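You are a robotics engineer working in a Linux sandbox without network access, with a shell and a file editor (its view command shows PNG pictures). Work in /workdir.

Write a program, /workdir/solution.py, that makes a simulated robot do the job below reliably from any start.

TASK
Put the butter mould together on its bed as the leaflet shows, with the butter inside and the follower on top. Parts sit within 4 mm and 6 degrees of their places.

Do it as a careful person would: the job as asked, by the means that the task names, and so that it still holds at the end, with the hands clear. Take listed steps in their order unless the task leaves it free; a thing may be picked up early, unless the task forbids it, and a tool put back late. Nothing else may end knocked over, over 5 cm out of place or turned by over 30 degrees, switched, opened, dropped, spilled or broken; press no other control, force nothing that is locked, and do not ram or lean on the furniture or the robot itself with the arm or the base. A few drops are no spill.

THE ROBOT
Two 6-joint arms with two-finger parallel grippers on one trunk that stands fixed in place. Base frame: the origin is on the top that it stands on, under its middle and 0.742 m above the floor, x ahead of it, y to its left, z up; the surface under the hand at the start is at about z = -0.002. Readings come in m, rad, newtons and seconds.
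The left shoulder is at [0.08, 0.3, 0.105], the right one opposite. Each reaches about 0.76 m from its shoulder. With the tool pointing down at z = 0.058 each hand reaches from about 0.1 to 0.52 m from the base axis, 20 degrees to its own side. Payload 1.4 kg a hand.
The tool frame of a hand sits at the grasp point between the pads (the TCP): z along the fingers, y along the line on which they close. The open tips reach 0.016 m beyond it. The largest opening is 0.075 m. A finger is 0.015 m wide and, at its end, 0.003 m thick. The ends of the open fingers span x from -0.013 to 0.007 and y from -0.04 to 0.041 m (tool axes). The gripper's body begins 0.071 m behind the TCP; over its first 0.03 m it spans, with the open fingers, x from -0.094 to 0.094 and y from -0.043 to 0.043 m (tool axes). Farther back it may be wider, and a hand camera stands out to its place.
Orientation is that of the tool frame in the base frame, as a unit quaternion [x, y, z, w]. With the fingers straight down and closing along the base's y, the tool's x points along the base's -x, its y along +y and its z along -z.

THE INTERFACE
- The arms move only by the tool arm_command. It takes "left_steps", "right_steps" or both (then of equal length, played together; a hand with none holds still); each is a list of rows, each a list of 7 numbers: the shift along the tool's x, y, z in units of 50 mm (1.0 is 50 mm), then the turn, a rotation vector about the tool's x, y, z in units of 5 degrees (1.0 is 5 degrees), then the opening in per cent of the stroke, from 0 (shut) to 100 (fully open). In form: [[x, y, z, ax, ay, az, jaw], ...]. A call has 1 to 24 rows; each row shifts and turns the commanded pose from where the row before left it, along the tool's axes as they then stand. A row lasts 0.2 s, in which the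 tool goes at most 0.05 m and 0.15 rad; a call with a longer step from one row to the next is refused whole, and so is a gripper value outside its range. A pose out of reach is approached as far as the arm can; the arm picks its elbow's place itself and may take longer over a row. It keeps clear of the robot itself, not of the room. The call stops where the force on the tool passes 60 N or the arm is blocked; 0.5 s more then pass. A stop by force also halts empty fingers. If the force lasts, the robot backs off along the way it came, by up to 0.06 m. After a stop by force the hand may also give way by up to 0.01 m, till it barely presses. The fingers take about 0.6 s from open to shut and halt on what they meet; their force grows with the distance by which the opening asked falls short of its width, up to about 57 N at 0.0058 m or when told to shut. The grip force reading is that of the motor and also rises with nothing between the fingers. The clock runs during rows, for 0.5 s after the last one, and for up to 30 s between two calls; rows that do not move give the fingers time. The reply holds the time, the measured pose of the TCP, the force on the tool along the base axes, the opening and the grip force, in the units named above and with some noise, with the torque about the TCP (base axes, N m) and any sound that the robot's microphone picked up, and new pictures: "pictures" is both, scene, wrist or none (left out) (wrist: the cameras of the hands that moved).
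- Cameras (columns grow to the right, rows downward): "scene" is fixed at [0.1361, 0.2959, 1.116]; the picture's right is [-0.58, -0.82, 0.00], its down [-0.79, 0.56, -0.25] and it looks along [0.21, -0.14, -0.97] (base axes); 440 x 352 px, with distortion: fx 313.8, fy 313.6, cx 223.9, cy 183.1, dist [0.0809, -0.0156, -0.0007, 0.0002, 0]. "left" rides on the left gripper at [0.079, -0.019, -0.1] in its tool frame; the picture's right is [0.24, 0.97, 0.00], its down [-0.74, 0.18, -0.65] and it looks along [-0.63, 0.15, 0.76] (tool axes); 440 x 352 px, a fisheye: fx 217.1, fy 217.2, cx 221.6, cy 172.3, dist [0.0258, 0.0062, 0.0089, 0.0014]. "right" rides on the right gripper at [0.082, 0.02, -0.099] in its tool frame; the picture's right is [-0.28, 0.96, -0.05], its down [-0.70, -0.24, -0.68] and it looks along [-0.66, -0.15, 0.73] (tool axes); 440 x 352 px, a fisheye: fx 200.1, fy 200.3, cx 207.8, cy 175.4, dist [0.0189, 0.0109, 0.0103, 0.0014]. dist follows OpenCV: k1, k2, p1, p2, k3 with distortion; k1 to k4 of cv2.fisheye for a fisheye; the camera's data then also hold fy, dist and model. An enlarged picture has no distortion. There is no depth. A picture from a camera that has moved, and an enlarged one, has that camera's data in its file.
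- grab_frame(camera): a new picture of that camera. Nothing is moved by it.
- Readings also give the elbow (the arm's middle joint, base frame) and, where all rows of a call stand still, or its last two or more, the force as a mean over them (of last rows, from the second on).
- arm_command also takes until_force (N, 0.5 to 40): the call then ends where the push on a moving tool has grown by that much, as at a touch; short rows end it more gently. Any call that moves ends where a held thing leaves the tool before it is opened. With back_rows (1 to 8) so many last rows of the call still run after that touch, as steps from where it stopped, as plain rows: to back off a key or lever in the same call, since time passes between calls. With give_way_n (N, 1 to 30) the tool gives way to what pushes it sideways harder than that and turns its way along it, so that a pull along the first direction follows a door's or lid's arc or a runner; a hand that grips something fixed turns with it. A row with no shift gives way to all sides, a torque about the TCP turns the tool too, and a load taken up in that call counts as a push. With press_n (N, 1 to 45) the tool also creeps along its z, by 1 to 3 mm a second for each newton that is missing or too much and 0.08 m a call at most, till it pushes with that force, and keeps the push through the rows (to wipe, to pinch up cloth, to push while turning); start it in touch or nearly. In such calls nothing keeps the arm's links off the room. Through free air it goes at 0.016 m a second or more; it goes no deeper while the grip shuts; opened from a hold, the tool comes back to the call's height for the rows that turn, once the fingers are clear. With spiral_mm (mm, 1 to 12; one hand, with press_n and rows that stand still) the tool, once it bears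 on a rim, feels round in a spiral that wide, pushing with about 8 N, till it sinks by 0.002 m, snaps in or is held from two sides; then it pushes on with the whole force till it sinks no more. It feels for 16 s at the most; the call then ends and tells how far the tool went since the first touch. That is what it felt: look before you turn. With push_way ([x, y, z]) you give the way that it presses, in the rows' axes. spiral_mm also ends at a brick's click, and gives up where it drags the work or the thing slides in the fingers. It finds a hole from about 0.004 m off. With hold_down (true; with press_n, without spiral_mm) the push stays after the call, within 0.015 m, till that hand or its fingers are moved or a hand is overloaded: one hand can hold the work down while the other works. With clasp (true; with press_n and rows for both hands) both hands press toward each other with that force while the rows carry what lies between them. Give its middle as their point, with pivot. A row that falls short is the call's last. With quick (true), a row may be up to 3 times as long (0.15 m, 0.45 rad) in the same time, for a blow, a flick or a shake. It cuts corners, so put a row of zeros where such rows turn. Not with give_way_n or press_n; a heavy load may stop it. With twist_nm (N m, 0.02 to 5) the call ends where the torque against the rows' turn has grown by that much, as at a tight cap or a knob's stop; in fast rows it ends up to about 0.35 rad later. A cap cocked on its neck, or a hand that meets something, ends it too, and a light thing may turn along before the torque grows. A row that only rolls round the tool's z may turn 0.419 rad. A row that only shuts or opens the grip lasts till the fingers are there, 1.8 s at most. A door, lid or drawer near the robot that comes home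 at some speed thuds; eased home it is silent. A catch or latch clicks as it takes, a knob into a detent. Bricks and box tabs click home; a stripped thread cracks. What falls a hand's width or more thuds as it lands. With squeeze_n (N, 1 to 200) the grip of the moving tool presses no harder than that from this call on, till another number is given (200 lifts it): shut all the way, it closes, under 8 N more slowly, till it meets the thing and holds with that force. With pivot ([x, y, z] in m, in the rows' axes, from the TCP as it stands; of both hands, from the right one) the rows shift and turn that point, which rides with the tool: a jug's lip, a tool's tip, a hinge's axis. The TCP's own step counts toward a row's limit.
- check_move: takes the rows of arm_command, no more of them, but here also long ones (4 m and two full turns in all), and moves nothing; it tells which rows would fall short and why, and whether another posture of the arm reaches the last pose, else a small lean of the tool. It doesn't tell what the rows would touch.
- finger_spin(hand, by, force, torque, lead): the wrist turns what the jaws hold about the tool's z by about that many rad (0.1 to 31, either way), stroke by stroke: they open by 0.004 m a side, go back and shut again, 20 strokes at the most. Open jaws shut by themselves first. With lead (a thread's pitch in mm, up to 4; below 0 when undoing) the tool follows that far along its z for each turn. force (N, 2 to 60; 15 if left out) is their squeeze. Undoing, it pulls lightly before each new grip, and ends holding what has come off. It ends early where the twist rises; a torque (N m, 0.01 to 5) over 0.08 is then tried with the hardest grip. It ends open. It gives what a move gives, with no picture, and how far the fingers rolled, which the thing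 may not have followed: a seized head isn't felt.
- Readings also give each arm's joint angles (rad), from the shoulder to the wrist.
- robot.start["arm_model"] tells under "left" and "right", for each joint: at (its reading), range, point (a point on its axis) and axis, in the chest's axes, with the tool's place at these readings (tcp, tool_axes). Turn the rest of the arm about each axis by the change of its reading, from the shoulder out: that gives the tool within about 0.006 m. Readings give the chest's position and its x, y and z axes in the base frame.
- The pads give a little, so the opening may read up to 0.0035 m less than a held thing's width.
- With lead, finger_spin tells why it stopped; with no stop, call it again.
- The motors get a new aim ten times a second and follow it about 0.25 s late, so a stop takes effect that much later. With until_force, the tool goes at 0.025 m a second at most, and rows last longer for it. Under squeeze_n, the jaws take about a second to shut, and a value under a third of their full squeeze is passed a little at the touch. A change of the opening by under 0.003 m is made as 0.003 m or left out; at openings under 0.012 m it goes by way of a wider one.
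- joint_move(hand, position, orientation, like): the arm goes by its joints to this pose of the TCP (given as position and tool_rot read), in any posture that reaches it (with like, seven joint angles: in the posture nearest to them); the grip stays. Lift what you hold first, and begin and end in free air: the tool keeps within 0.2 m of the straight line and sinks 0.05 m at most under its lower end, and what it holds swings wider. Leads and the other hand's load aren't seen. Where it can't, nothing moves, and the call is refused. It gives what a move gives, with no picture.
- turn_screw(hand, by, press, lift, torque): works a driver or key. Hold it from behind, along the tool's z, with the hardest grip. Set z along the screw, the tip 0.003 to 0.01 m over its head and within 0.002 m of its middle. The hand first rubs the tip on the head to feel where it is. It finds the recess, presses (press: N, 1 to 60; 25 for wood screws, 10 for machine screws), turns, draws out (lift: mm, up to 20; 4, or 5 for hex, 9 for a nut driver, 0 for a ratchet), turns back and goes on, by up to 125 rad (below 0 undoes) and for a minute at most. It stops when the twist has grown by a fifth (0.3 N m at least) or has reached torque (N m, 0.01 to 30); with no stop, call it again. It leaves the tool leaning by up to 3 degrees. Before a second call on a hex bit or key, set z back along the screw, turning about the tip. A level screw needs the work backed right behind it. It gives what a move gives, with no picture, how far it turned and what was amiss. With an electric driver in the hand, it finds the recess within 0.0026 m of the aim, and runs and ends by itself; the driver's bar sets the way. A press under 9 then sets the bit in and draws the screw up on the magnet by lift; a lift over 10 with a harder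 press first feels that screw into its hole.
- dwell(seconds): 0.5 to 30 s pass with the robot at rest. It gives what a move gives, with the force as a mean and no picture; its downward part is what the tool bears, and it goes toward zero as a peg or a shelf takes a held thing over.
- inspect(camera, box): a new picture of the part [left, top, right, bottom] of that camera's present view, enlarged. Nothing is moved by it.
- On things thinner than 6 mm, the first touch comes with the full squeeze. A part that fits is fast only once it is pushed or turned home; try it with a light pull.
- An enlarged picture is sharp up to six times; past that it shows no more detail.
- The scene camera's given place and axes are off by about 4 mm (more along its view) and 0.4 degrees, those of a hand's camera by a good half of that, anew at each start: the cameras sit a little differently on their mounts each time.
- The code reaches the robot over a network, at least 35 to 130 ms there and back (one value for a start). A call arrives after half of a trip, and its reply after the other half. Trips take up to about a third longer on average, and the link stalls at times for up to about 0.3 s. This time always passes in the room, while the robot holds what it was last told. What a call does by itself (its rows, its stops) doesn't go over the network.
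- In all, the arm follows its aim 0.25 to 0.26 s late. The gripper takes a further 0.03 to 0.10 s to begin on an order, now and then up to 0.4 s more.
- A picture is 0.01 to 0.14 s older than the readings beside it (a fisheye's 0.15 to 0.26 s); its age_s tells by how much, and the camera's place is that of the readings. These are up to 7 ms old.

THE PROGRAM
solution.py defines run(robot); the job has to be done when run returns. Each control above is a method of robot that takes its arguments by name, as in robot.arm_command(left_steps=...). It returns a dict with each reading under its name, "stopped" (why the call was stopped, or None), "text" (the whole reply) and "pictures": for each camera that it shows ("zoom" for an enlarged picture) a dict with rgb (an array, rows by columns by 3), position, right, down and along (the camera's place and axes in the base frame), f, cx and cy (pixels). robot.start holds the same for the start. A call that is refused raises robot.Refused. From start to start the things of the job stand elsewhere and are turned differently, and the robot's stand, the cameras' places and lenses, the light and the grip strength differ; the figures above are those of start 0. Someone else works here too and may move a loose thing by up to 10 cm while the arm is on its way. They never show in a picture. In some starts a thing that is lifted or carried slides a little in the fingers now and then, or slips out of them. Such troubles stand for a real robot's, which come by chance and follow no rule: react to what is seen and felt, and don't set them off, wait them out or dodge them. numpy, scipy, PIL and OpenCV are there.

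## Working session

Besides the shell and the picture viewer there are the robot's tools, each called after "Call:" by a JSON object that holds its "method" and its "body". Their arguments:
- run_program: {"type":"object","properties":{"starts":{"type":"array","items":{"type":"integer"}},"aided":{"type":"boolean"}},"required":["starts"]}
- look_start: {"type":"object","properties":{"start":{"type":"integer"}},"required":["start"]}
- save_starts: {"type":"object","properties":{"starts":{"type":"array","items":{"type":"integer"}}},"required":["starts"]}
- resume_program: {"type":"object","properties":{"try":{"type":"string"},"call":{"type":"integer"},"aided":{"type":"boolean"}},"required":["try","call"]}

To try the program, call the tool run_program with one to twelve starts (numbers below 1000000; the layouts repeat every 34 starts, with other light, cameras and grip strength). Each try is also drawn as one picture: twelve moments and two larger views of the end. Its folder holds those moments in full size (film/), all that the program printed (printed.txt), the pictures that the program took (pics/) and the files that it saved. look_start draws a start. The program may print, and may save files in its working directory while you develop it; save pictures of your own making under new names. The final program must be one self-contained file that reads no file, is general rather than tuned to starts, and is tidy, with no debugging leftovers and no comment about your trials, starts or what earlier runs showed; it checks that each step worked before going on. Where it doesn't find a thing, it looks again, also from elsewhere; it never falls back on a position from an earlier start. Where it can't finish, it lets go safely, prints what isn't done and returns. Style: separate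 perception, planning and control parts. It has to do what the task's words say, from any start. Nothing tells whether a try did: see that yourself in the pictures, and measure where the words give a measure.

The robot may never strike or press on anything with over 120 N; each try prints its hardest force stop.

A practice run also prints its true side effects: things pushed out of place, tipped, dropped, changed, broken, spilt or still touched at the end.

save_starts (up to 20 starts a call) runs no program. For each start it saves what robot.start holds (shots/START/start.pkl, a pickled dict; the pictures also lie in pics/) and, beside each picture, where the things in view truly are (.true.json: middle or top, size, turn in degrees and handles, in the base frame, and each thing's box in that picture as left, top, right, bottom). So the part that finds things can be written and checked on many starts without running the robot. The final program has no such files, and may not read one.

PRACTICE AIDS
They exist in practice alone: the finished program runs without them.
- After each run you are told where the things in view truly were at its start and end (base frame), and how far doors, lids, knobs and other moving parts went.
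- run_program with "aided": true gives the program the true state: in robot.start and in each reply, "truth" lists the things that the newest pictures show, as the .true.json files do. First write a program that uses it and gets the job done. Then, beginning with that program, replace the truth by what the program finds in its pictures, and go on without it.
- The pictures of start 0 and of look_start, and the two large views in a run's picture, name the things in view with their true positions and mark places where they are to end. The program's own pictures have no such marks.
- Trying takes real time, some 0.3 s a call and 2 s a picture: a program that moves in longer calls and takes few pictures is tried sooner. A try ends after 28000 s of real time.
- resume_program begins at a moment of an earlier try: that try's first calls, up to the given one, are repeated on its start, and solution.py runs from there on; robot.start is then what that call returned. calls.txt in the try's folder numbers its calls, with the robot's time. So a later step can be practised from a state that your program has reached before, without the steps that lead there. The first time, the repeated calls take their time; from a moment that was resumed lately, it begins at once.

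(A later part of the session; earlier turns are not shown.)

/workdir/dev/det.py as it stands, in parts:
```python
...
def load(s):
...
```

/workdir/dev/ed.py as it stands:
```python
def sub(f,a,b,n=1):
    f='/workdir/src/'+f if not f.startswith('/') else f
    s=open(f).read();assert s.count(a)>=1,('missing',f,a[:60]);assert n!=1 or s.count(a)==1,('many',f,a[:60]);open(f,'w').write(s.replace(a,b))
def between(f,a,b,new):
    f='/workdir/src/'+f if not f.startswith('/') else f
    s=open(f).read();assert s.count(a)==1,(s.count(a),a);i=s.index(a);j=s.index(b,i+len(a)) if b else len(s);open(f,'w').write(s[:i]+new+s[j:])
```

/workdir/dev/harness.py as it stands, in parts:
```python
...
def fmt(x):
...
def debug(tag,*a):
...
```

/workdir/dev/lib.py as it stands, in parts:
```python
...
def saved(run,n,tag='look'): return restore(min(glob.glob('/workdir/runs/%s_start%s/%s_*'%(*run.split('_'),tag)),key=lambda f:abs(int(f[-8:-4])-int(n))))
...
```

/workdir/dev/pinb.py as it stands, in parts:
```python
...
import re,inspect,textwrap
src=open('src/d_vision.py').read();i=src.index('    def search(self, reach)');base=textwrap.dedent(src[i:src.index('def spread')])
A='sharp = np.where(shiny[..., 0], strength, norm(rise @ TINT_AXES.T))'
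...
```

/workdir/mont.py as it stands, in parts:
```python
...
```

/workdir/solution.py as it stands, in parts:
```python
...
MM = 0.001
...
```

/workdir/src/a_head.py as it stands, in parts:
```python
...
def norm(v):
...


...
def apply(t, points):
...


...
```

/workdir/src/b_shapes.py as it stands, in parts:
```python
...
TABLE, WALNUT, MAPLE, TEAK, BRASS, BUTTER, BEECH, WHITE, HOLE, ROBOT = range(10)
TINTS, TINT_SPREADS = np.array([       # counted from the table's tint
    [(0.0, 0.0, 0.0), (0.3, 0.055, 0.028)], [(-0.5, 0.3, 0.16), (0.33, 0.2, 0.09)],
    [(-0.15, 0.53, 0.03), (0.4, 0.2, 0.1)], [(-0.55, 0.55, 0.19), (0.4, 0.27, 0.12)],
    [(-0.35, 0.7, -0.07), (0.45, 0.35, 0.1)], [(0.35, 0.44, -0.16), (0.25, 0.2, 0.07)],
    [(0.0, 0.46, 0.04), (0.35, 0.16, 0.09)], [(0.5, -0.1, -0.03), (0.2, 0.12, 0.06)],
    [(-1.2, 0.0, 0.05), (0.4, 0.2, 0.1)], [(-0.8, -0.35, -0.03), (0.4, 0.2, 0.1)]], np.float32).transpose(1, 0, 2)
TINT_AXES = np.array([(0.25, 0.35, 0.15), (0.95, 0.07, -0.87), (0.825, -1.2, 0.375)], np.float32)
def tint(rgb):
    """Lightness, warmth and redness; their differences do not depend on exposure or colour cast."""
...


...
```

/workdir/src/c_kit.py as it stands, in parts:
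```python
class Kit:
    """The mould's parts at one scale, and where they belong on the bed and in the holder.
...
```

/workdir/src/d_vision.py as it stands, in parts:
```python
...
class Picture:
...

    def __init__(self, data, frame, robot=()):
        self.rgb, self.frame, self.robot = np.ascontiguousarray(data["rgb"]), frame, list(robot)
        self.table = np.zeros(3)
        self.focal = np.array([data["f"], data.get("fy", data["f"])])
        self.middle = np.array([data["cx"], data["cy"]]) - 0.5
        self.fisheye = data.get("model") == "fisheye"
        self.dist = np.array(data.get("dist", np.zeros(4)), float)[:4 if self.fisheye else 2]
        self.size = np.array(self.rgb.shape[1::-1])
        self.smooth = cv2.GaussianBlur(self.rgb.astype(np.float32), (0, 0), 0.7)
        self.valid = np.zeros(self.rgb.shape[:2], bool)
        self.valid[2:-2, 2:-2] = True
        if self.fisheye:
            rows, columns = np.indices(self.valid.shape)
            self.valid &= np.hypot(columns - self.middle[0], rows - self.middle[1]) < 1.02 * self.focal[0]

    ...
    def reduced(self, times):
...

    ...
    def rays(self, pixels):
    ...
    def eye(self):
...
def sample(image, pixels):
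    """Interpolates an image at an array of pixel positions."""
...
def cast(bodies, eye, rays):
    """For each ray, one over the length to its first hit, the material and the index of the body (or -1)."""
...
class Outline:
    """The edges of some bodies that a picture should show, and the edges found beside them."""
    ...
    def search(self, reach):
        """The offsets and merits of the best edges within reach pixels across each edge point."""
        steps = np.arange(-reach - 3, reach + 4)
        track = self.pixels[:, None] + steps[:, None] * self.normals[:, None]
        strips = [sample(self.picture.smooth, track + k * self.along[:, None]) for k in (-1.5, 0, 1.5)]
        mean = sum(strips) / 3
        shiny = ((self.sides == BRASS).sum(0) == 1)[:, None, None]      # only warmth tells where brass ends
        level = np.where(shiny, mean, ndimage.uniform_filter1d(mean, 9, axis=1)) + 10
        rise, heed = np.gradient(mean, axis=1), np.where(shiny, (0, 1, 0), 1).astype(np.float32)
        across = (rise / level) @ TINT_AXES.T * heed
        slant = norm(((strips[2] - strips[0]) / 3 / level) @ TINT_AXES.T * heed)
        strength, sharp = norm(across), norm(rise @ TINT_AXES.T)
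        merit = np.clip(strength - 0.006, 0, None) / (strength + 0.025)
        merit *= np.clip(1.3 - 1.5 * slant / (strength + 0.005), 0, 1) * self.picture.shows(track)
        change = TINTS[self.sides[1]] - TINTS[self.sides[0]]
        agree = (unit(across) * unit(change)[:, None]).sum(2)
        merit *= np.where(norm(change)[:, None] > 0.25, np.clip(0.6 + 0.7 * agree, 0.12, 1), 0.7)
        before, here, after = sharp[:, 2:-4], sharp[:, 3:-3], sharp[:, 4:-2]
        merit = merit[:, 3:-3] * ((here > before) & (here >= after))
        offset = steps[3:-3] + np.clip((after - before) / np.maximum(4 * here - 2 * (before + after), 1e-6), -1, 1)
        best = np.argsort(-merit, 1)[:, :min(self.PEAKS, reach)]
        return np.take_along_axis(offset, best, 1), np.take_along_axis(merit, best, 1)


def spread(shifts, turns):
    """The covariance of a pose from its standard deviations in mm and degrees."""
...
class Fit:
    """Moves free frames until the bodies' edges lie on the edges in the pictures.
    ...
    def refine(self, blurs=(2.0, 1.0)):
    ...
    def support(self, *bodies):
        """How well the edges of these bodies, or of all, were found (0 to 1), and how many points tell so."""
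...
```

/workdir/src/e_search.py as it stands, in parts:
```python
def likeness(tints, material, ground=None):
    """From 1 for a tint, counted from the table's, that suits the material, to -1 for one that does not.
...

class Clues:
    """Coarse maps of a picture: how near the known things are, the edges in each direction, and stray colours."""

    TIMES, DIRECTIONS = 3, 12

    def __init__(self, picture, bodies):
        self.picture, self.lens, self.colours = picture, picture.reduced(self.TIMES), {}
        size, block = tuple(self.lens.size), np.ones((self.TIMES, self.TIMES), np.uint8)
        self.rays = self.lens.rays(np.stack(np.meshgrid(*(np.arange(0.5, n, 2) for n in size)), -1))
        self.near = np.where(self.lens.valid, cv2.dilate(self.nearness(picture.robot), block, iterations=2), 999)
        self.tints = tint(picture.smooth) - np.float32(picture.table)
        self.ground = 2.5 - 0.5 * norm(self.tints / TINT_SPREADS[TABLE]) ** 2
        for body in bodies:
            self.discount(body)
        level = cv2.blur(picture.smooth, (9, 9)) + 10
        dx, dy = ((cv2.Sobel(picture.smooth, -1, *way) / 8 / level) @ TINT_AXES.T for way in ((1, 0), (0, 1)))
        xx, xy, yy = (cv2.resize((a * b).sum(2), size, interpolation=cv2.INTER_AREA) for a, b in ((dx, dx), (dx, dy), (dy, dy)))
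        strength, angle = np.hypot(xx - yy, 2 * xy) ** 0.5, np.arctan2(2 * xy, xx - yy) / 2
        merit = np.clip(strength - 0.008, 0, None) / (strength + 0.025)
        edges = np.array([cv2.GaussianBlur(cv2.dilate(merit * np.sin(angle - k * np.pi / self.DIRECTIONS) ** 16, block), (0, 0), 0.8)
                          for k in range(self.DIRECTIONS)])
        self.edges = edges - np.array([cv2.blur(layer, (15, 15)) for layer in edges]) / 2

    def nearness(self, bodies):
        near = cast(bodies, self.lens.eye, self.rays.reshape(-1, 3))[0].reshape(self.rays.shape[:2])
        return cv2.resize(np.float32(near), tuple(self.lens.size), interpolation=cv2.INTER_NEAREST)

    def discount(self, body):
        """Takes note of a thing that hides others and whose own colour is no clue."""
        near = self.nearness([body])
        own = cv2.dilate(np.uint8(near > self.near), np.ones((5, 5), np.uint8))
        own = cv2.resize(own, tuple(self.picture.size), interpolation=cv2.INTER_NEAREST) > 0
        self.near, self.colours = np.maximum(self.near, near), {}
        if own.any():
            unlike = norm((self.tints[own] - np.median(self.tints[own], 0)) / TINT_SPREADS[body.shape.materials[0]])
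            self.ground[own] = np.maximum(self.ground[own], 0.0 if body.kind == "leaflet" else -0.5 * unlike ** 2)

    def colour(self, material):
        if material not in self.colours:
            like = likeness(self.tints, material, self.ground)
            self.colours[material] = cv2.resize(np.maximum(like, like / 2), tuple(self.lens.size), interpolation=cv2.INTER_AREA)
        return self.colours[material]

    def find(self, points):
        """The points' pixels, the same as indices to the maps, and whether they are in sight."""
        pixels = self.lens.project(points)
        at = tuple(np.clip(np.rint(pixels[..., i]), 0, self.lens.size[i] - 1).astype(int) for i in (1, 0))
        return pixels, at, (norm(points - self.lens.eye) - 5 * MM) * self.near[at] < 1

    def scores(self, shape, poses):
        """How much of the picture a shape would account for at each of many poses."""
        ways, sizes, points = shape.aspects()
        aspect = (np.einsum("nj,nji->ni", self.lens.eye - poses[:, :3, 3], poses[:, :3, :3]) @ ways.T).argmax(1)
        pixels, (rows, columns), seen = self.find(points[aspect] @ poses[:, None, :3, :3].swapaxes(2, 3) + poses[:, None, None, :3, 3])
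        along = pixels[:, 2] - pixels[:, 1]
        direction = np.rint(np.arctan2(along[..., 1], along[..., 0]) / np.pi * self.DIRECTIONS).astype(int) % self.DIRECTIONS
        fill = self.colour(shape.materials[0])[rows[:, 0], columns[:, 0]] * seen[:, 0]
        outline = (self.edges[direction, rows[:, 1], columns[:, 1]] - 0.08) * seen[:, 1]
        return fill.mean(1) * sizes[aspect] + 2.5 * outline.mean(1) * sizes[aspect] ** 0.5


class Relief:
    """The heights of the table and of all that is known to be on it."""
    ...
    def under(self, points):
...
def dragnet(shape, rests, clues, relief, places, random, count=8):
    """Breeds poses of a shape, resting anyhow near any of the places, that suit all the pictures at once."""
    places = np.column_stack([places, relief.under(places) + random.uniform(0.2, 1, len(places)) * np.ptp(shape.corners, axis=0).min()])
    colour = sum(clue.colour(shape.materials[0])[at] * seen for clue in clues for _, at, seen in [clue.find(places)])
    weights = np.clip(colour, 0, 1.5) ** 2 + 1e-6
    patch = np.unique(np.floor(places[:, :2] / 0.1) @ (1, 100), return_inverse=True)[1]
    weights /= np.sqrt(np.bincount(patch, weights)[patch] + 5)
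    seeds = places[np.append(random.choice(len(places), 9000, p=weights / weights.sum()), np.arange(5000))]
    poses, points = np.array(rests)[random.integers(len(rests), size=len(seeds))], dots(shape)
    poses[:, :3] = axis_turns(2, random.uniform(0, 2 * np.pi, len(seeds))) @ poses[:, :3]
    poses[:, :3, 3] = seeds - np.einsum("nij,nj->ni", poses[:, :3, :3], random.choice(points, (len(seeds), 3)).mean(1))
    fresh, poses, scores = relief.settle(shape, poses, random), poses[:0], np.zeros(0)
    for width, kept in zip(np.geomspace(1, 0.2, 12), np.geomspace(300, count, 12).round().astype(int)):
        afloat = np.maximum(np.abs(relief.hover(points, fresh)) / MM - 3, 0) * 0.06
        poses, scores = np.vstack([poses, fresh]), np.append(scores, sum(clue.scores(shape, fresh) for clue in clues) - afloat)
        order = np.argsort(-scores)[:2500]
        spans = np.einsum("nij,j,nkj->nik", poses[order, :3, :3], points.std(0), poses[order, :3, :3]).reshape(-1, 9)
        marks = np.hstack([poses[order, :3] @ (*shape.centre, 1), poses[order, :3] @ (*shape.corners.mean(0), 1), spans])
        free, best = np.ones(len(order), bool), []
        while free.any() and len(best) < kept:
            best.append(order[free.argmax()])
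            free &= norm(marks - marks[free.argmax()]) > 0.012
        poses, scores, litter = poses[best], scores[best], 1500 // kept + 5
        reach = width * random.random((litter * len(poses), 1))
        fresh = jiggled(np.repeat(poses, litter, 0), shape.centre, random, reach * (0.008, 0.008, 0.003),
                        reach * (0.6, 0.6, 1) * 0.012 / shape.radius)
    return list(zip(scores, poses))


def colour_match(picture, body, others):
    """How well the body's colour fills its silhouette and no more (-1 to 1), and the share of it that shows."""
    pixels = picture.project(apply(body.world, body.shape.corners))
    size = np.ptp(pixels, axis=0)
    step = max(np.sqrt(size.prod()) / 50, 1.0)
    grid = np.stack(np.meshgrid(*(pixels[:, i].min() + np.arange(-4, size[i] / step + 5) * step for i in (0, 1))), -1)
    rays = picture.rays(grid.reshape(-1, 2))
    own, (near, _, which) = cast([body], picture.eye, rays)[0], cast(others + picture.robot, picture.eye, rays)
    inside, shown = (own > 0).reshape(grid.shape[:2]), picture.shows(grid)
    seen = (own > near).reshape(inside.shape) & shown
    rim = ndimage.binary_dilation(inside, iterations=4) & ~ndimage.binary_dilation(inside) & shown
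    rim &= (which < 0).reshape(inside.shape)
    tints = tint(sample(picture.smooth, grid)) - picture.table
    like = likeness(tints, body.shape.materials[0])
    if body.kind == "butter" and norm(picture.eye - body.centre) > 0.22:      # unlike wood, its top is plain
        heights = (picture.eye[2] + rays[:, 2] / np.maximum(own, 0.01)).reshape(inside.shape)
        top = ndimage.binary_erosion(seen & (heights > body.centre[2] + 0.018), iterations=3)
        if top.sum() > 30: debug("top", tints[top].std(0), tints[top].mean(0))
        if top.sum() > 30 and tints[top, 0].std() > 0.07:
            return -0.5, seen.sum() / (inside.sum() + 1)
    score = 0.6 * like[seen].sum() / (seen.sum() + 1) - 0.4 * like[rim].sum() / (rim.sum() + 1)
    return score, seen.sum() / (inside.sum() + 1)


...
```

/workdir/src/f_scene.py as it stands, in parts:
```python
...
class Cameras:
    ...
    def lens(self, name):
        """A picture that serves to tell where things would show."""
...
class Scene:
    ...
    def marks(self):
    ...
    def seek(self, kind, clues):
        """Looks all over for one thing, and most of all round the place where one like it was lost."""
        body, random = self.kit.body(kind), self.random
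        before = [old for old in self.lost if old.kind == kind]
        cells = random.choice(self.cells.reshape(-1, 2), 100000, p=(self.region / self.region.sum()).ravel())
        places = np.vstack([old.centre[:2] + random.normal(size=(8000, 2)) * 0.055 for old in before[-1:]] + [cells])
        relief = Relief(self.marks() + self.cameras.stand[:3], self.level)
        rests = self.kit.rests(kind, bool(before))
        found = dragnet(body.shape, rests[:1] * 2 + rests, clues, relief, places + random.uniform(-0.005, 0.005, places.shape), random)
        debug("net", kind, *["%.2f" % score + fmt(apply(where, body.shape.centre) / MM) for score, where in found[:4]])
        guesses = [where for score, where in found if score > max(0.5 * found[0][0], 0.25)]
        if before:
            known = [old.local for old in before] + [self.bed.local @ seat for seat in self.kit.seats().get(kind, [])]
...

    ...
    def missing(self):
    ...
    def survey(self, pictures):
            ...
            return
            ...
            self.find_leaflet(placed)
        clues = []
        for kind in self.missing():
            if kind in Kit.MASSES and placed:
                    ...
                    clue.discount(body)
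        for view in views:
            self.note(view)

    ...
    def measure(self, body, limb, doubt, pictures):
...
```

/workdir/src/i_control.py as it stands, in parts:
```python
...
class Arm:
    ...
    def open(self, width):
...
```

View /tmp/a.png

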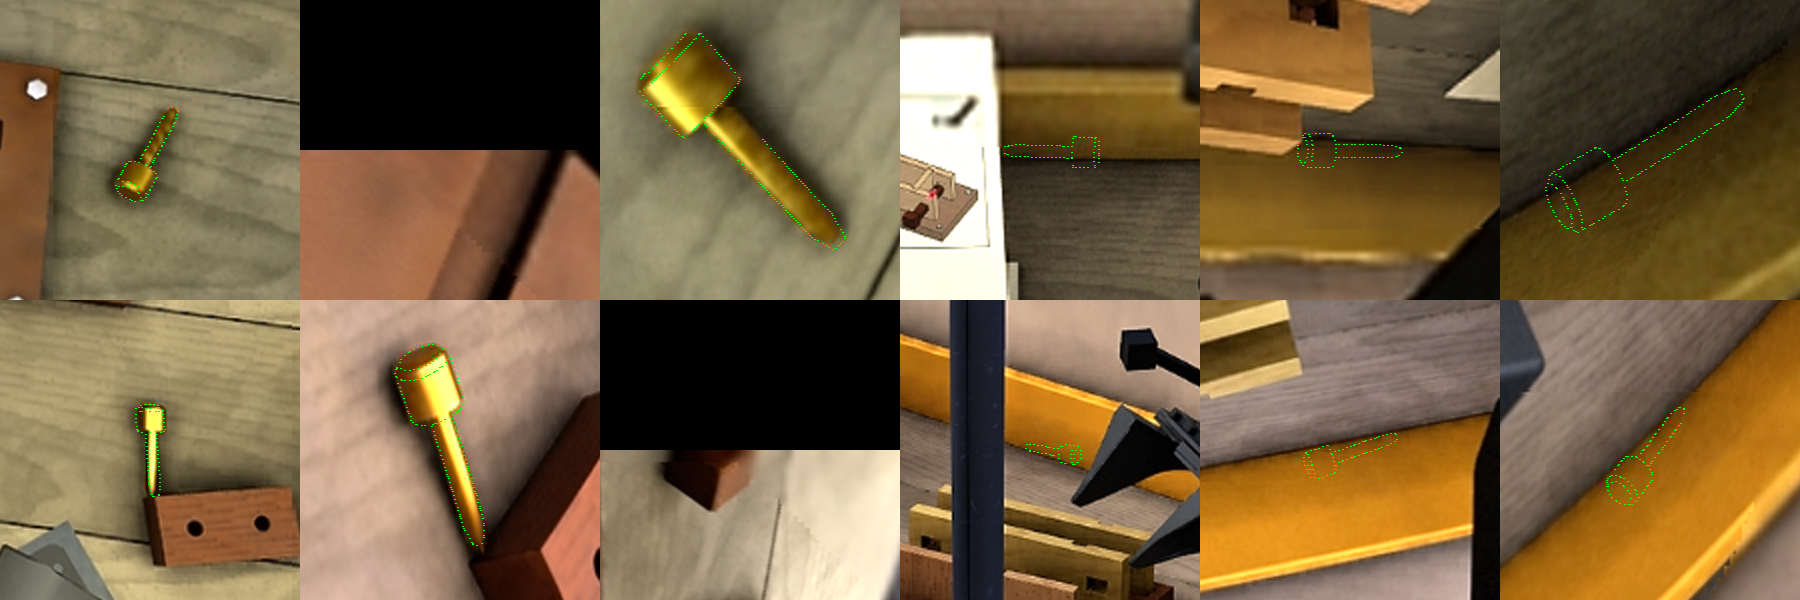

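```bash
cd /workdir && export OMP_NUM_THREADS=1 OPENBLAS_NUM_THREADS=1; cat > dev/pinfit.py <<'E'
exec(open('/workdir/dev/lib.py').read())
import re
out={};ims=[]
for r in ('017_340','017_370'):
    for l in open('runs/%s_start%s/log.txt'%tuple(r.split('_'))):
        if ' look pin' in l:
            n=int(l.split()[0]);S,b,limb,doubt,P=saved(r,n);ok=S.measure(b,limb,doubt,P)
            f=[Fit([p],[b],S.bodies,{b:spread(.01,.01)}).refine().support()[0] for p in P]
            out[r,n]=(apply(b.world,(0,0,0)),apply(b.world,(0,0,-.05)),f,ok)
if sys.argv[1]=='ref': pickle.dump(out,open('/tmp/pinref.pkl','wb'))
ref=pickle.load(open('/tmp/pinref.pkl','rb'))
for k in out:
    if sys.argv[1]!='ref': print(*k,out[k][3],np.round((out[k][0]-ref[k][0])*1000,1),np.round((out[k][1]-ref[k][1])*1000,1),fmt(ref[k][2]),fmt(out[k][2]))
E
python dev/pinfit.py ref; python - <<'E'
exec(open('/workdir/dev/ed.py').read())
sub('d_vision.py','''        across = (rise / level) @ TINT_AXES.T * heed
''','''        across = (rise / level) @ TINT_AXES.T * heed
        inward = np.where(self.sides[1] == BRASS, 1, -1)[:, None, None]
        across = np.where(shiny, inward * ndimage.maximum_filter1d(inward * across, 3, axis=1), across)
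''')
E
python dev/pinfit.py new
```

```text
017_340 638 True [-0. -0. -0.] [-0. -0. -0.] [0.20 0.25 0.60 0.68] [0.32 0.26 0.61 0.70]
017_340 643 True [ 0. -0.  0.] [-0. -0.  0.] [0.22 0.25 0.00 0.66] [0.30 0.27 0.00 0.68]
017_340 651 True [ 0.   0.  -0.2] [ 0.  -0.  -0.1] [0.15 0.19 0.17 0.66] [0.24 0.19 0.39 0.69]
017_340 659 True [ 0. -0. -0.] [-0.  0. -0.] [0.37 0.36 0.51] [0.48 0.39 0.61]
017_340 666 True [ 0. -0. -0.] [-0. -0. -0.] [0.29 0.25 0.46] [0.34 0.26 0.54]
017_340 678 True [ 0. -0.  0.] [ 0. -0.  0.] [0.14 0.23 0.36] [0.24 0.24 0.41]
017_340 683 True [ 0. -0.  0.] [ 0. -0.  0.] [0.00 0.39 0.00] [0.00 0.39 0.00]
017_340 689 True [0. 0. 0.] [-0.  0.  0.] [0.51 0.67] [0.52 0.68]
017_340 692 True [ 0. -0.  0.] [ 0. -0.  0.] [0.51 0.65] [0.53 0.67]
017_340 695 True [-0.  0.  0.] [-0.  0.  0.] [0.59 0.60] [0.59 0.61]
017_340 701 True [ 0. -0. -0.] [ 0. -0. -0.] [0.60 0.66] [0.63 0.69]
017_340 705 True [ 0.  0. -0.] [ 0.  0. -0.] [0.60 0.61 0.64] [0.63 0.66 0.66]
017_340 711 True [ 0.  0. -0.] [ 0.  0. -0.] [0.61 0.53 0.65] [0.61 0.57 0.67]
017_340 717 True [0. 0. 0.] [ 0. -0.  0.] [0.60 0.51 0.59] [0.62 0.53 0.61]
017_340 722 True [ 0.  0. -0.] [ 0.  0. -0.] [0.52 0.41 0.65] [0.54 0.42 0.67]
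017_340 730 True [-0. -0. -0.] [-0. -0.  0.] [0.33 0.48 0.73] [0.38 0.50 0.75]
017_340 736 True [-0. -0.  0.] [-0. -0.  0.] [0.38 0.47 0.66] [0.44 0.49 0.68]
017_340 752 True [-0.  -0.  -0.2] [-0.  -0.1 -0.2] [0.33 0.45 0.47 0.05] [0.38 0.46 0.56 0.07]
017_340 758 True [ 0. -0.  0.] [ 0. -0.  0.] [0.30 0.48 0.73] [0.38 0.51 0.75]
017_340 763 True [-0.   0.   0.1] [-0. -0.  0.] [0.38 0.52 0.63] [0.45 0.53 0.65]
017_340 779 True [ 0.  -0.  -0.1] [-0.  -0.1 -0.1] [0.27 0.47 0.55 0.02] [0.32 0.49 0.58 0.04]
017_340 785 True [ 0. -0.  0.] [ 0. -0.  0.] [0.32 0.48 0.72] [0.39 0.51 0.74]
017_340 791 True [-0.  0.  0.] [-0. -0.  0.] [0.41 0.53 0.61] [0.49 0.55 0.63]
017_340 808 True [-0.   0.1 -0.2] [-0.   0.  -0.2] [0.26 0.51 0.53 0.70] [0.30 0.51 0.65 0.66]
017_340 815 True [-0. -0.  0.] [-0. -0. -0.] [0.37 0.47 0.72] [0.42 0.51 0.74]
017_340 821 True [0.  0.  0.1] [0.  0.  0.1] [0.35 0.52 0.64] [0.44 0.53 0.66]
017_340 838 True [-0.   0.  -0.1] [-0.  -0.  -0.2] [0.31 0.48 0.54 0.02] [0.32 0.48 0.65 0.03]
017_340 845 True [-0. -0.  0.] [-0. -0. -0.] [0.31 0.47 0.73] [0.38 0.51 0.76]
017_340 851 True [-0.  0.  0.] [-0. -0.  0.] [0.42 0.52 0.61] [0.47 0.54 0.63]
017_340 869 True [-0. -0.  0.] [-0. -0.  0.] [0.19 0.47 0.68 0.11] [0.30 0.48 0.70 0.12]
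017_340 877 True [-0. -0.  0.] [-0. -0.  0.] [0.38 0.49 0.72] [0.44 0.53 0.74]
017_340 883 True [-0.  0.  0.] [-0. -0.  0.] [0.40 0.53 0.60] [0.48 0.56 0.62]
017_340 901 True [-0.  -0.   0.1] [ 0.  -0.   0.1] [0.25 0.46 0.53 0.17] [0.33 0.47 0.55 0.17]
017_340 909 True [-0.  0.  0.] [-0.  0. -0.] [0.29 0.49 0.73] [0.34 0.50 0.75]
017_340 915 True [0.  0.1 0.1] [0.1 0.  0.4] [0.27 0.48 0.69] [0.38 0.52 0.74]
017_340 932 True [-0.  -0.2  0. ] [-0.  -0.2  0.1] [0.35 0.50 0.69] [0.45 0.52 0.73]
017_340 937 True [-0.  0. -0.] [ 0.  0. -0.] [0.41 0.49 0.56] [0.63 0.54 0.70]
017_340 947 True [-0.  0. -0.] [-0. -0. -0.] [0.32 0.27 0.57] [0.61 0.38 0.72]
017_340 962 True [ 0.1 -0.   0. ] [ 0.1 -0.1  0. ] [0.22 0.36 0.42] [0.46 0.44 0.56]
017_340 968 True [-0.  0. -0.] [ 0.   0.1 -0. ] [0.00 0.37 0.42 0.00] [0.00 0.44 0.49 0.00]
017_340 1123 True [-0. -0.  0.] [ 0. -0.  0.] [0.01 0.35 0.09 0.21] [0.00 0.41 0.10 0.26]
017_340 1127 True [ 0.2  0.7 -1.1] [ 0.7  1.9 -1.1] [0.00 0.31 0.10 0.00] [0.03 0.34 0.09 0.22]
017_370 584 True [-0.1  0.1 -0. ] [-0.1  0.1 -0. ] [0.51 0.26 0.32 0.55] [0.53 0.25 0.35 0.55]
017_370 592 True [-0.  0. -0.] [-0.  0. -0.] [0.44 0.31 0.38 0.53] [0.47 0.35 0.42 0.54]
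017_370 602 True [ 0. -0.  0.] [-0. -0. -0.] [0.51 0.35 0.46 0.54] [0.54 0.46 0.53 0.54]
017_370 608 True [-0.  0. -0.] [-0.  0.  0.] [0.38 0.49 0.44 0.58] [0.40 0.54 0.44 0.59]
017_370 615 True [ 0.  0. -0.] [-0.   0.1 -0. ] [0.44 0.45 0.47 0.58] [0.44 0.49 0.48 0.58]
017_370 628 True [ 0.  0. -0.] [ 0. -0. -0.] [0.39 0.40 0.55 0.61] [0.39 0.42 0.56 0.61]
017_370 634 True [-0.  0. -0.] [-0.  0. -0.] [0.18 0.44 0.56 0.61] [0.25 0.50 0.57 0.62]
017_370 640 True [-0. -0.  0.] [-0. -0.  0.] [0.32 0.79 0.69] [0.35 0.82 0.71]
017_370 644 True [-0. -0.  0.] [-0. -0.  0.] [0.40 0.64] [0.43 0.66]
017_370 652 True [ 0.  0. -0.] [ 0.  0. -0.] [0.54 0.63] [0.59 0.65]
017_370 658 True [ 0.  0. -0.] [ 0.   0.  -0.1] [0.33 0.40 0.59] [0.37 0.42 0.64]
017_370 664 True [ 0. -0.  0.] [ 0. -0.  0.] [0.35 0.49 0.60] [0.37 0.50 0.62]
017_370 675 True [-0. -0.  0.] [-0. -0. -0.] [0.33 0.41 0.59] [0.34 0.42 0.60]
017_370 679 True [ 0.  0. -0.] [ 0.   0.  -0.1] [0.35 0.45 0.58] [0.38 0.46 0.63]
017_370 685 True [ 0.  0. -0.] [ 0. -0. -0.] [0.34 0.49 0.61] [0.35 0.50 0.62]
017_370 697 True [-0. -0. -0.] [-0. -0. -0.] [0.35 0.44 0.59] [0.36 0.45 0.60]
017_370 703 True [ 0.  0. -0.] [ 0.  0. -0.] [0.46 0.38 0.59] [0.51 0.40 0.63]
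017_370 710 True [ 0. -0. -0.] [ 0. -0. -0.] [0.46 0.45 0.60] [0.50 0.51 0.62]
017_370 716 True [-0. -0.  0.] [-0. -0.  0.] [0.47 0.54 0.61] [0.48 0.60 0.62]
017_370 724 True [-0. -0.  0.] [-0. -0. -0.] [0.47 0.38 0.55] [0.47 0.41 0.57]
017_370 729 True [-0.1  0.   0. ] [-0.1 -0.  -0.1] [0.37 0.42 0.64] [0.41 0.44 0.66]
017_370 738 True [ 0.  0. -0.] [ 0.  0. -0.] [0.14 0.07 0.71 0.38] [0.25 0.08 0.74 0.41]
017_370 745 True [0. 0. 0.] [-0.  0. -0.] [0.20 0.07 0.69 0.27] [0.28 0.08 0.72 0.30]
017_370 756 True [ 0.   0.  -0.1] [ 0.  -0.  -0.1] [0.37 0.24 0.67 0.46] [0.49 0.29 0.74 0.48]
017_370 762 True [ 0.  0. -0.] [ 0. -0. -0.] [0.49 0.47 0.55 0.31] [0.63 0.51 0.68 0.35]
017_370 770 True [-0.  0.  0.] [ 0. -0.  0.] [0.47 0.42 0.55 0.27] [0.60 0.46 0.68 0.30]
017_370 791 True [0.1 0.2 0.1] [0.7 1.  0.1] [0.50 0.47 0.49 0.31] [0.53 0.49 0.54 0.32]
017_370 797 True [0.  0.1 0. ] [0.2 0.2 0. ] [0.42 0.38 0.42 0.21] [0.44 0.44 0.50 0.25]
017_370 1095 True [ 0.  0. -0.] [ 0.  0. -0.] [0.29 0.39 0.55 0.02] [0.32 0.45 0.56 0.03]
017_370 1099 True [-0. -0. -0.] [-0.1 -0.  -0. ] [0.16 0.39 0.60 0.05] [0.30 0.44 0.62 0.07]
017_370 1236 True [0. 0. 0.] [0.1 0.1 0. ] [0.39 0.41 0.56 0.21] [0.47 0.47 0.61 0.22]
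017_370 1240 True [-0.  0. -0.] [-0.  0. -0.] [0.39 0.37 0.50 0.10] [0.50 0.43 0.57 0.15]
```

```bash
cd /workdir && export OMP_NUM_THREADS=1 OPENBLAS_NUM_THREADS=1; python - <<'E'
exec(open('/workdir/dev/ed.py').read())
sub('d_vision.py','inward * across, 3, axis=1','inward * across, 5, axis=1')
between('e_search.py','class Clues:','    def find(self, points):','''class Clues:
    """Coarse maps of a picture: how near the known things are, and the colours and edges that they leave over."""

    TIMES, DIRECTIONS = 3, 12

    def __init__(self, picture, bodies):
        self.picture, self.lens, self.bodies = picture, picture.reduced(self.TIMES), bodies
        size, block = tuple(self.lens.size), np.ones((3, 3), np.uint8)
        self.rays = self.lens.rays(np.stack(np.meshgrid(*(np.arange(0.5, n, 2) for n in size)), -1))
        self.near = np.where(self.lens.valid, cv2.dilate(self.nearness(picture.robot), block, iterations=2), 999)
        self.tints = tint(picture.smooth) - np.float32(picture.table)
        self.ground = 2.5 - 0.5 * norm(self.tints / TINT_SPREADS[TABLE]) ** 2
        level = cv2.blur(picture.smooth, (9, 9)) + 10
        dx, dy = ((cv2.Sobel(picture.smooth, -1, *way) / 8 / level) @ TINT_AXES.T for way in ((1, 0), (0, 1)))
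        xx, xy, yy = (cv2.resize((a * b).sum(2), size, interpolation=cv2.INTER_AREA) for a, b in ((dx, dx), (dx, dy), (dy, dy)))
        strength, angle = np.hypot(xx - yy, 2 * xy) ** 0.5, np.arctan2(2 * xy, xx - yy) / 2
        merit = np.clip(strength - 0.008, 0, None) / (strength + 0.025)
        edges = [cv2.GaussianBlur(cv2.dilate(merit * np.sin(angle - k * np.pi / self.DIRECTIONS) ** 16, block), (0, 0), 0.8)
                 for k in range(self.DIRECTIONS)]
        self.edges = np.array([layer - cv2.blur(layer, (15, 15)) / 2 - 0.08 for layer in edges])
        self.noted, self.colour = [], None

    def nearness(self, bodies):
        near = cast(bodies, self.lens.eye, self.rays.reshape(-1, 3))[0].reshape(self.rays.shape[:2])
        return cv2.resize(np.float32(near), tuple(self.lens.size), interpolation=cv2.INTER_NEAREST)

    def direction(self, along):
        return np.rint(np.arctan2(along[..., 1], along[..., 0]) / np.pi * self.DIRECTIONS).astype(int) % self.DIRECTIONS

    def discount(self, body):
        """Takes note of a thing that hides others, and whose own colour and edges are no clues."""
        near, block = self.nearness([body]), np.ones((5, 5), np.uint8)
        own = cv2.resize(cv2.dilate(np.uint8(near > self.near), block), tuple(self.picture.size)) > 0
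        self.near = np.maximum(self.near, near)
        self.noted.append(body)
        if own.any():
            unlike = norm((self.tints[own] - np.median(self.tints[own], 0)) / TINT_SPREADS[body.shape.materials[0]])
            self.ground[own] = np.maximum(self.ground[own], 0.0 if body.kind == "leaflet" else -0.5 * unlike ** 2)
            outline, drawn = Outline(self.lens, [body], self.bodies, 2.0), np.zeros(self.edges.shape, bool)
            drawn[(self.direction(outline.along), *np.rint(outline.pixels.T[::-1]).astype(int))] = True
            drawn = ndimage.maximum_filter(drawn, (3, 7, 7), mode="wrap")
            self.edges[drawn] = np.minimum(self.edges[drawn], 0.03)

    def tune(self, shape, distance):
        """Gets ready for a shape; patches of its colour that are far too long for it do not count."""
        for body in [body for body in self.bodies if body not in self.noted]:
            self.discount(body)
        like = likeness(self.tints, shape.materials[0], self.ground)
        self.colour = cv2.resize(np.maximum(like, like / 2), tuple(self.lens.size), interpolation=cv2.INTER_AREA)
        _, labels, boxes, _ = cv2.connectedComponentsWithStats(cv2.erode(np.uint8(self.colour > 0), np.ones((3, 3), np.uint8)))
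        huge = np.uint8(norm(boxes[:, 2:4]) * distance / self.lens.focal[0] > 2 * shape.radius + 0.16)[labels] * (labels > 0)
        self.colour[cv2.dilate(huge, np.ones((5, 5), np.uint8)) > 0] = 0

''')
sub('e_search.py','''        along = pixels[:, 2] - pixels[:, 1]
        direction = np.rint(np.arctan2(along[..., 1], along[..., 0]) / np.pi * self.DIRECTIONS).astype(int) % self.DIRECTIONS
        fill = self.colour(shape.materials[0])[rows[:, 0], columns[:, 0]] * seen[:, 0]
        outline = (self.edges[direction, rows[:, 1], columns[:, 1]] - 0.08) * seen[:, 1]
''','''        fill = self.colour[rows[:, 0], columns[:, 0]] * seen[:, 0]
        outline = self.edges[self.direction(pixels[:, 2] - pixels[:, 1]), rows[:, 1], columns[:, 1]] * seen[:, 1]
''')
sub('e_search.py','clue.colour(shape.materials[0])[at]','clue.colour[at]')
sub('e_search.py','free &= norm(marks - marks[free.argmax()]) > 0.012','free &= norm((marks - marks[free.argmax()]) * np.repeat((0.3 + 0.5 * width, 1, 1), (3, 3, 9))) > 0.01')
sub('e_search.py','poses[order, :3] @ (*shape.corners.mean(0), 1), spans','poses[order, :3, :3] @ (shape.corners.mean(0) - shape.centre), spans')
sub('e_search.py','''def colour_match(picture, body, others):''','''def colour_match(picture, body, others, ground=None):''')
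sub('e_search.py','''    like = likeness(tints, body.shape.materials[0])
''','''    like = likeness(tints, body.shape.materials[0], None if ground is None else sample(ground, grid))
''')
between('f_scene.py','        clues = []\n','        for view in views:\n            self.note','''        sought = [kind for kind in self.missing() if kind in Kit.MASSES and placed]
        clues = [Clues(picture, self.bodies) for picture in placed if sought]
        for kind in sought:
            self.seek(kind, clues)
''')
between('f_scene.py','        relief = Relief(','        debug("net"','''        places += random.uniform(-0.005, 0.005, places.shape)
        relief, rests = Relief(self.marks() + self.cameras.stand[:3], self.level), self.kit.rests(kind, bool(before))
        for clue in clues:
            clue.tune(body.shape, clue.lens.eye[2] - self.level - 0.05)
        found = dragnet(body.shape, rests[:1] * 2 + rests, clues, relief, places[bool(before) | (relief.under(places) < self.level + MM)], random)
''')
sub('e_search.py','def colour_match(picture, body, others, ground=None):','def colour_match(picture, body, others):')
sub('e_search.py','None if ground is None else sample(ground, grid))','None if picture.ground is None else sample(picture.ground, grid))')
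sub('e_search.py','self.ground = 2.5 - 0.5','self.ground = picture.ground = 2.5 - 0.5')
sub('d_vision.py','''    def __init__(self, data, frame, robot=()):
''','''    table = np.zeros(3)     # the table's tint
    ground = None           # how well each pixel suits what is known to be there

    def __init__(self, data, frame, robot=()):
''')
sub('d_vision.py','''        self.table = np.zeros(3)
''','')
E
(python dev/det2.py 018_341 018_342 018_343 018_344 018_345 018_346 018_342:208 018_346:466 > /tmp/o1 2>&1 &) ; python dev/det2.py 018_347 018_348 018_364 017_340 017_370 018_342:72 018_346:75 018_348:64 018_347:72 018_344:75 018_341:72 2>&1 | cut -c1-170; sleep 20; cat /tmp/o1
```

```text
018_347 39s but 5 fol 3 blo 4 bar 1 bar 4 pin 6 pin 6 
018_348 35s but 6 fol 4 blo 5 bar 9 bar 13 pin 6 MISSING pin
018_364 31s but 7 fol 5 blo -1000 bar 8 bar 5 pin 10 MISSING pin
017_340 30s but 5 fol 5 blo 4 bar 4 bar 5 pin 5 pin 2 
017_370 34s but 4 fol 5 blo 8 bar 8 bar 8 pin 6 pin 6 
018_342:72 8s pin 8 pin 10 
018_346:75 5s pin 6 
018_348:64 5s MISSING pin
018_347:72 5s pin 5 
018_344:75 7s pin 7 pin 7 
018_341:72 5s pin 3 
018_341 35s but 4 fol 4 blo 3 bar 3 bar 4 pin 4 pin 3 
018_342 38s but 7 fol 6 blo 9 bar 10 bar 8 pin 9 pin 11 
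018_343 37s but 7 fol 6 blo 8 bar 8 bar 11 pin 10 pin 10 
018_344 31s but 7 fol 8 blo 6 bar 7 bar 7 pin 8 pin 7 
018_345 32s but 6 fol 4 blo 5 bar 6 bar 7 pin 4 pin 7 
018_346 32s but 8 fol 8 blo 6 bar 6 bar 6 pin 7 pin 5 
018_342:208 9s sid 7 MISSING pin
018_346:466 7s end 5 pin 5 
```

```bash
cd /workdir && wc -l src/*.py dev/*.py && cat mk.sh lg.sh
```

```text
   176 src/a_head.py
   217 src/b_shapes.py
   222 src/c_kit.py
   257 src/d_vision.py
   326 src/e_search.py
   492 src/f_scene.py
   145 src/g_room.py
   384 src/h_route.py
   140 src/i_control.py
   360 src/j_job.py
    12 dev/a4.py
    34 dev/ba.py
    35 dev/basic.py
    10 dev/cal2.py
    27 dev/det.py
    17 dev/det2.py
    29 dev/e1.py
    36 dev/e2.py
    35 dev/e3.py
    47 dev/e4.py
     6 dev/ed.py
    51 dev/fingers.py
    17 dev/h_sag.py
    58 dev/harness.py
    19 dev/lib.py
    10 dev/look.py
    27 dev/main.py
     6 dev/mksv.py
    24 dev/pinb.py
    13 dev/pinfit.py
    26 dev/pins.py
    16 dev/plan.py
    35 dev/pshapes.py
    29 dev/rect.py
    33 dev/stat.py
    64 dev/syn.py
     8 dev/tr.py
    16 dev/why.py
  3459 total
#!/bin/bash
# usage: mk.sh '{"resume":"runs/../ck_0123.pkl","until":"end"}'
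cd /workdir; echo "${1:-{\}}" > cfg.json; cat src/*.py dev/harness.py dev/main.py > solution.py; python -c "import ast;ast.parse(open('solution.py').read())"
#!/bin/bash
# lg.sh run_start : key events
for r in "$@"; do echo "== $r"; grep -E "^[0-9]+ [0-9]+ (survey|explored|TROUBLE|LOST|STOPPED|SOUND|SHOVE|CLEAR|PUSH|FAIL|END|TIME${X:+|$X})" runs/${r%_*}_start${r#*_}/log.txt | cut -c1-${W:-170}; done
```

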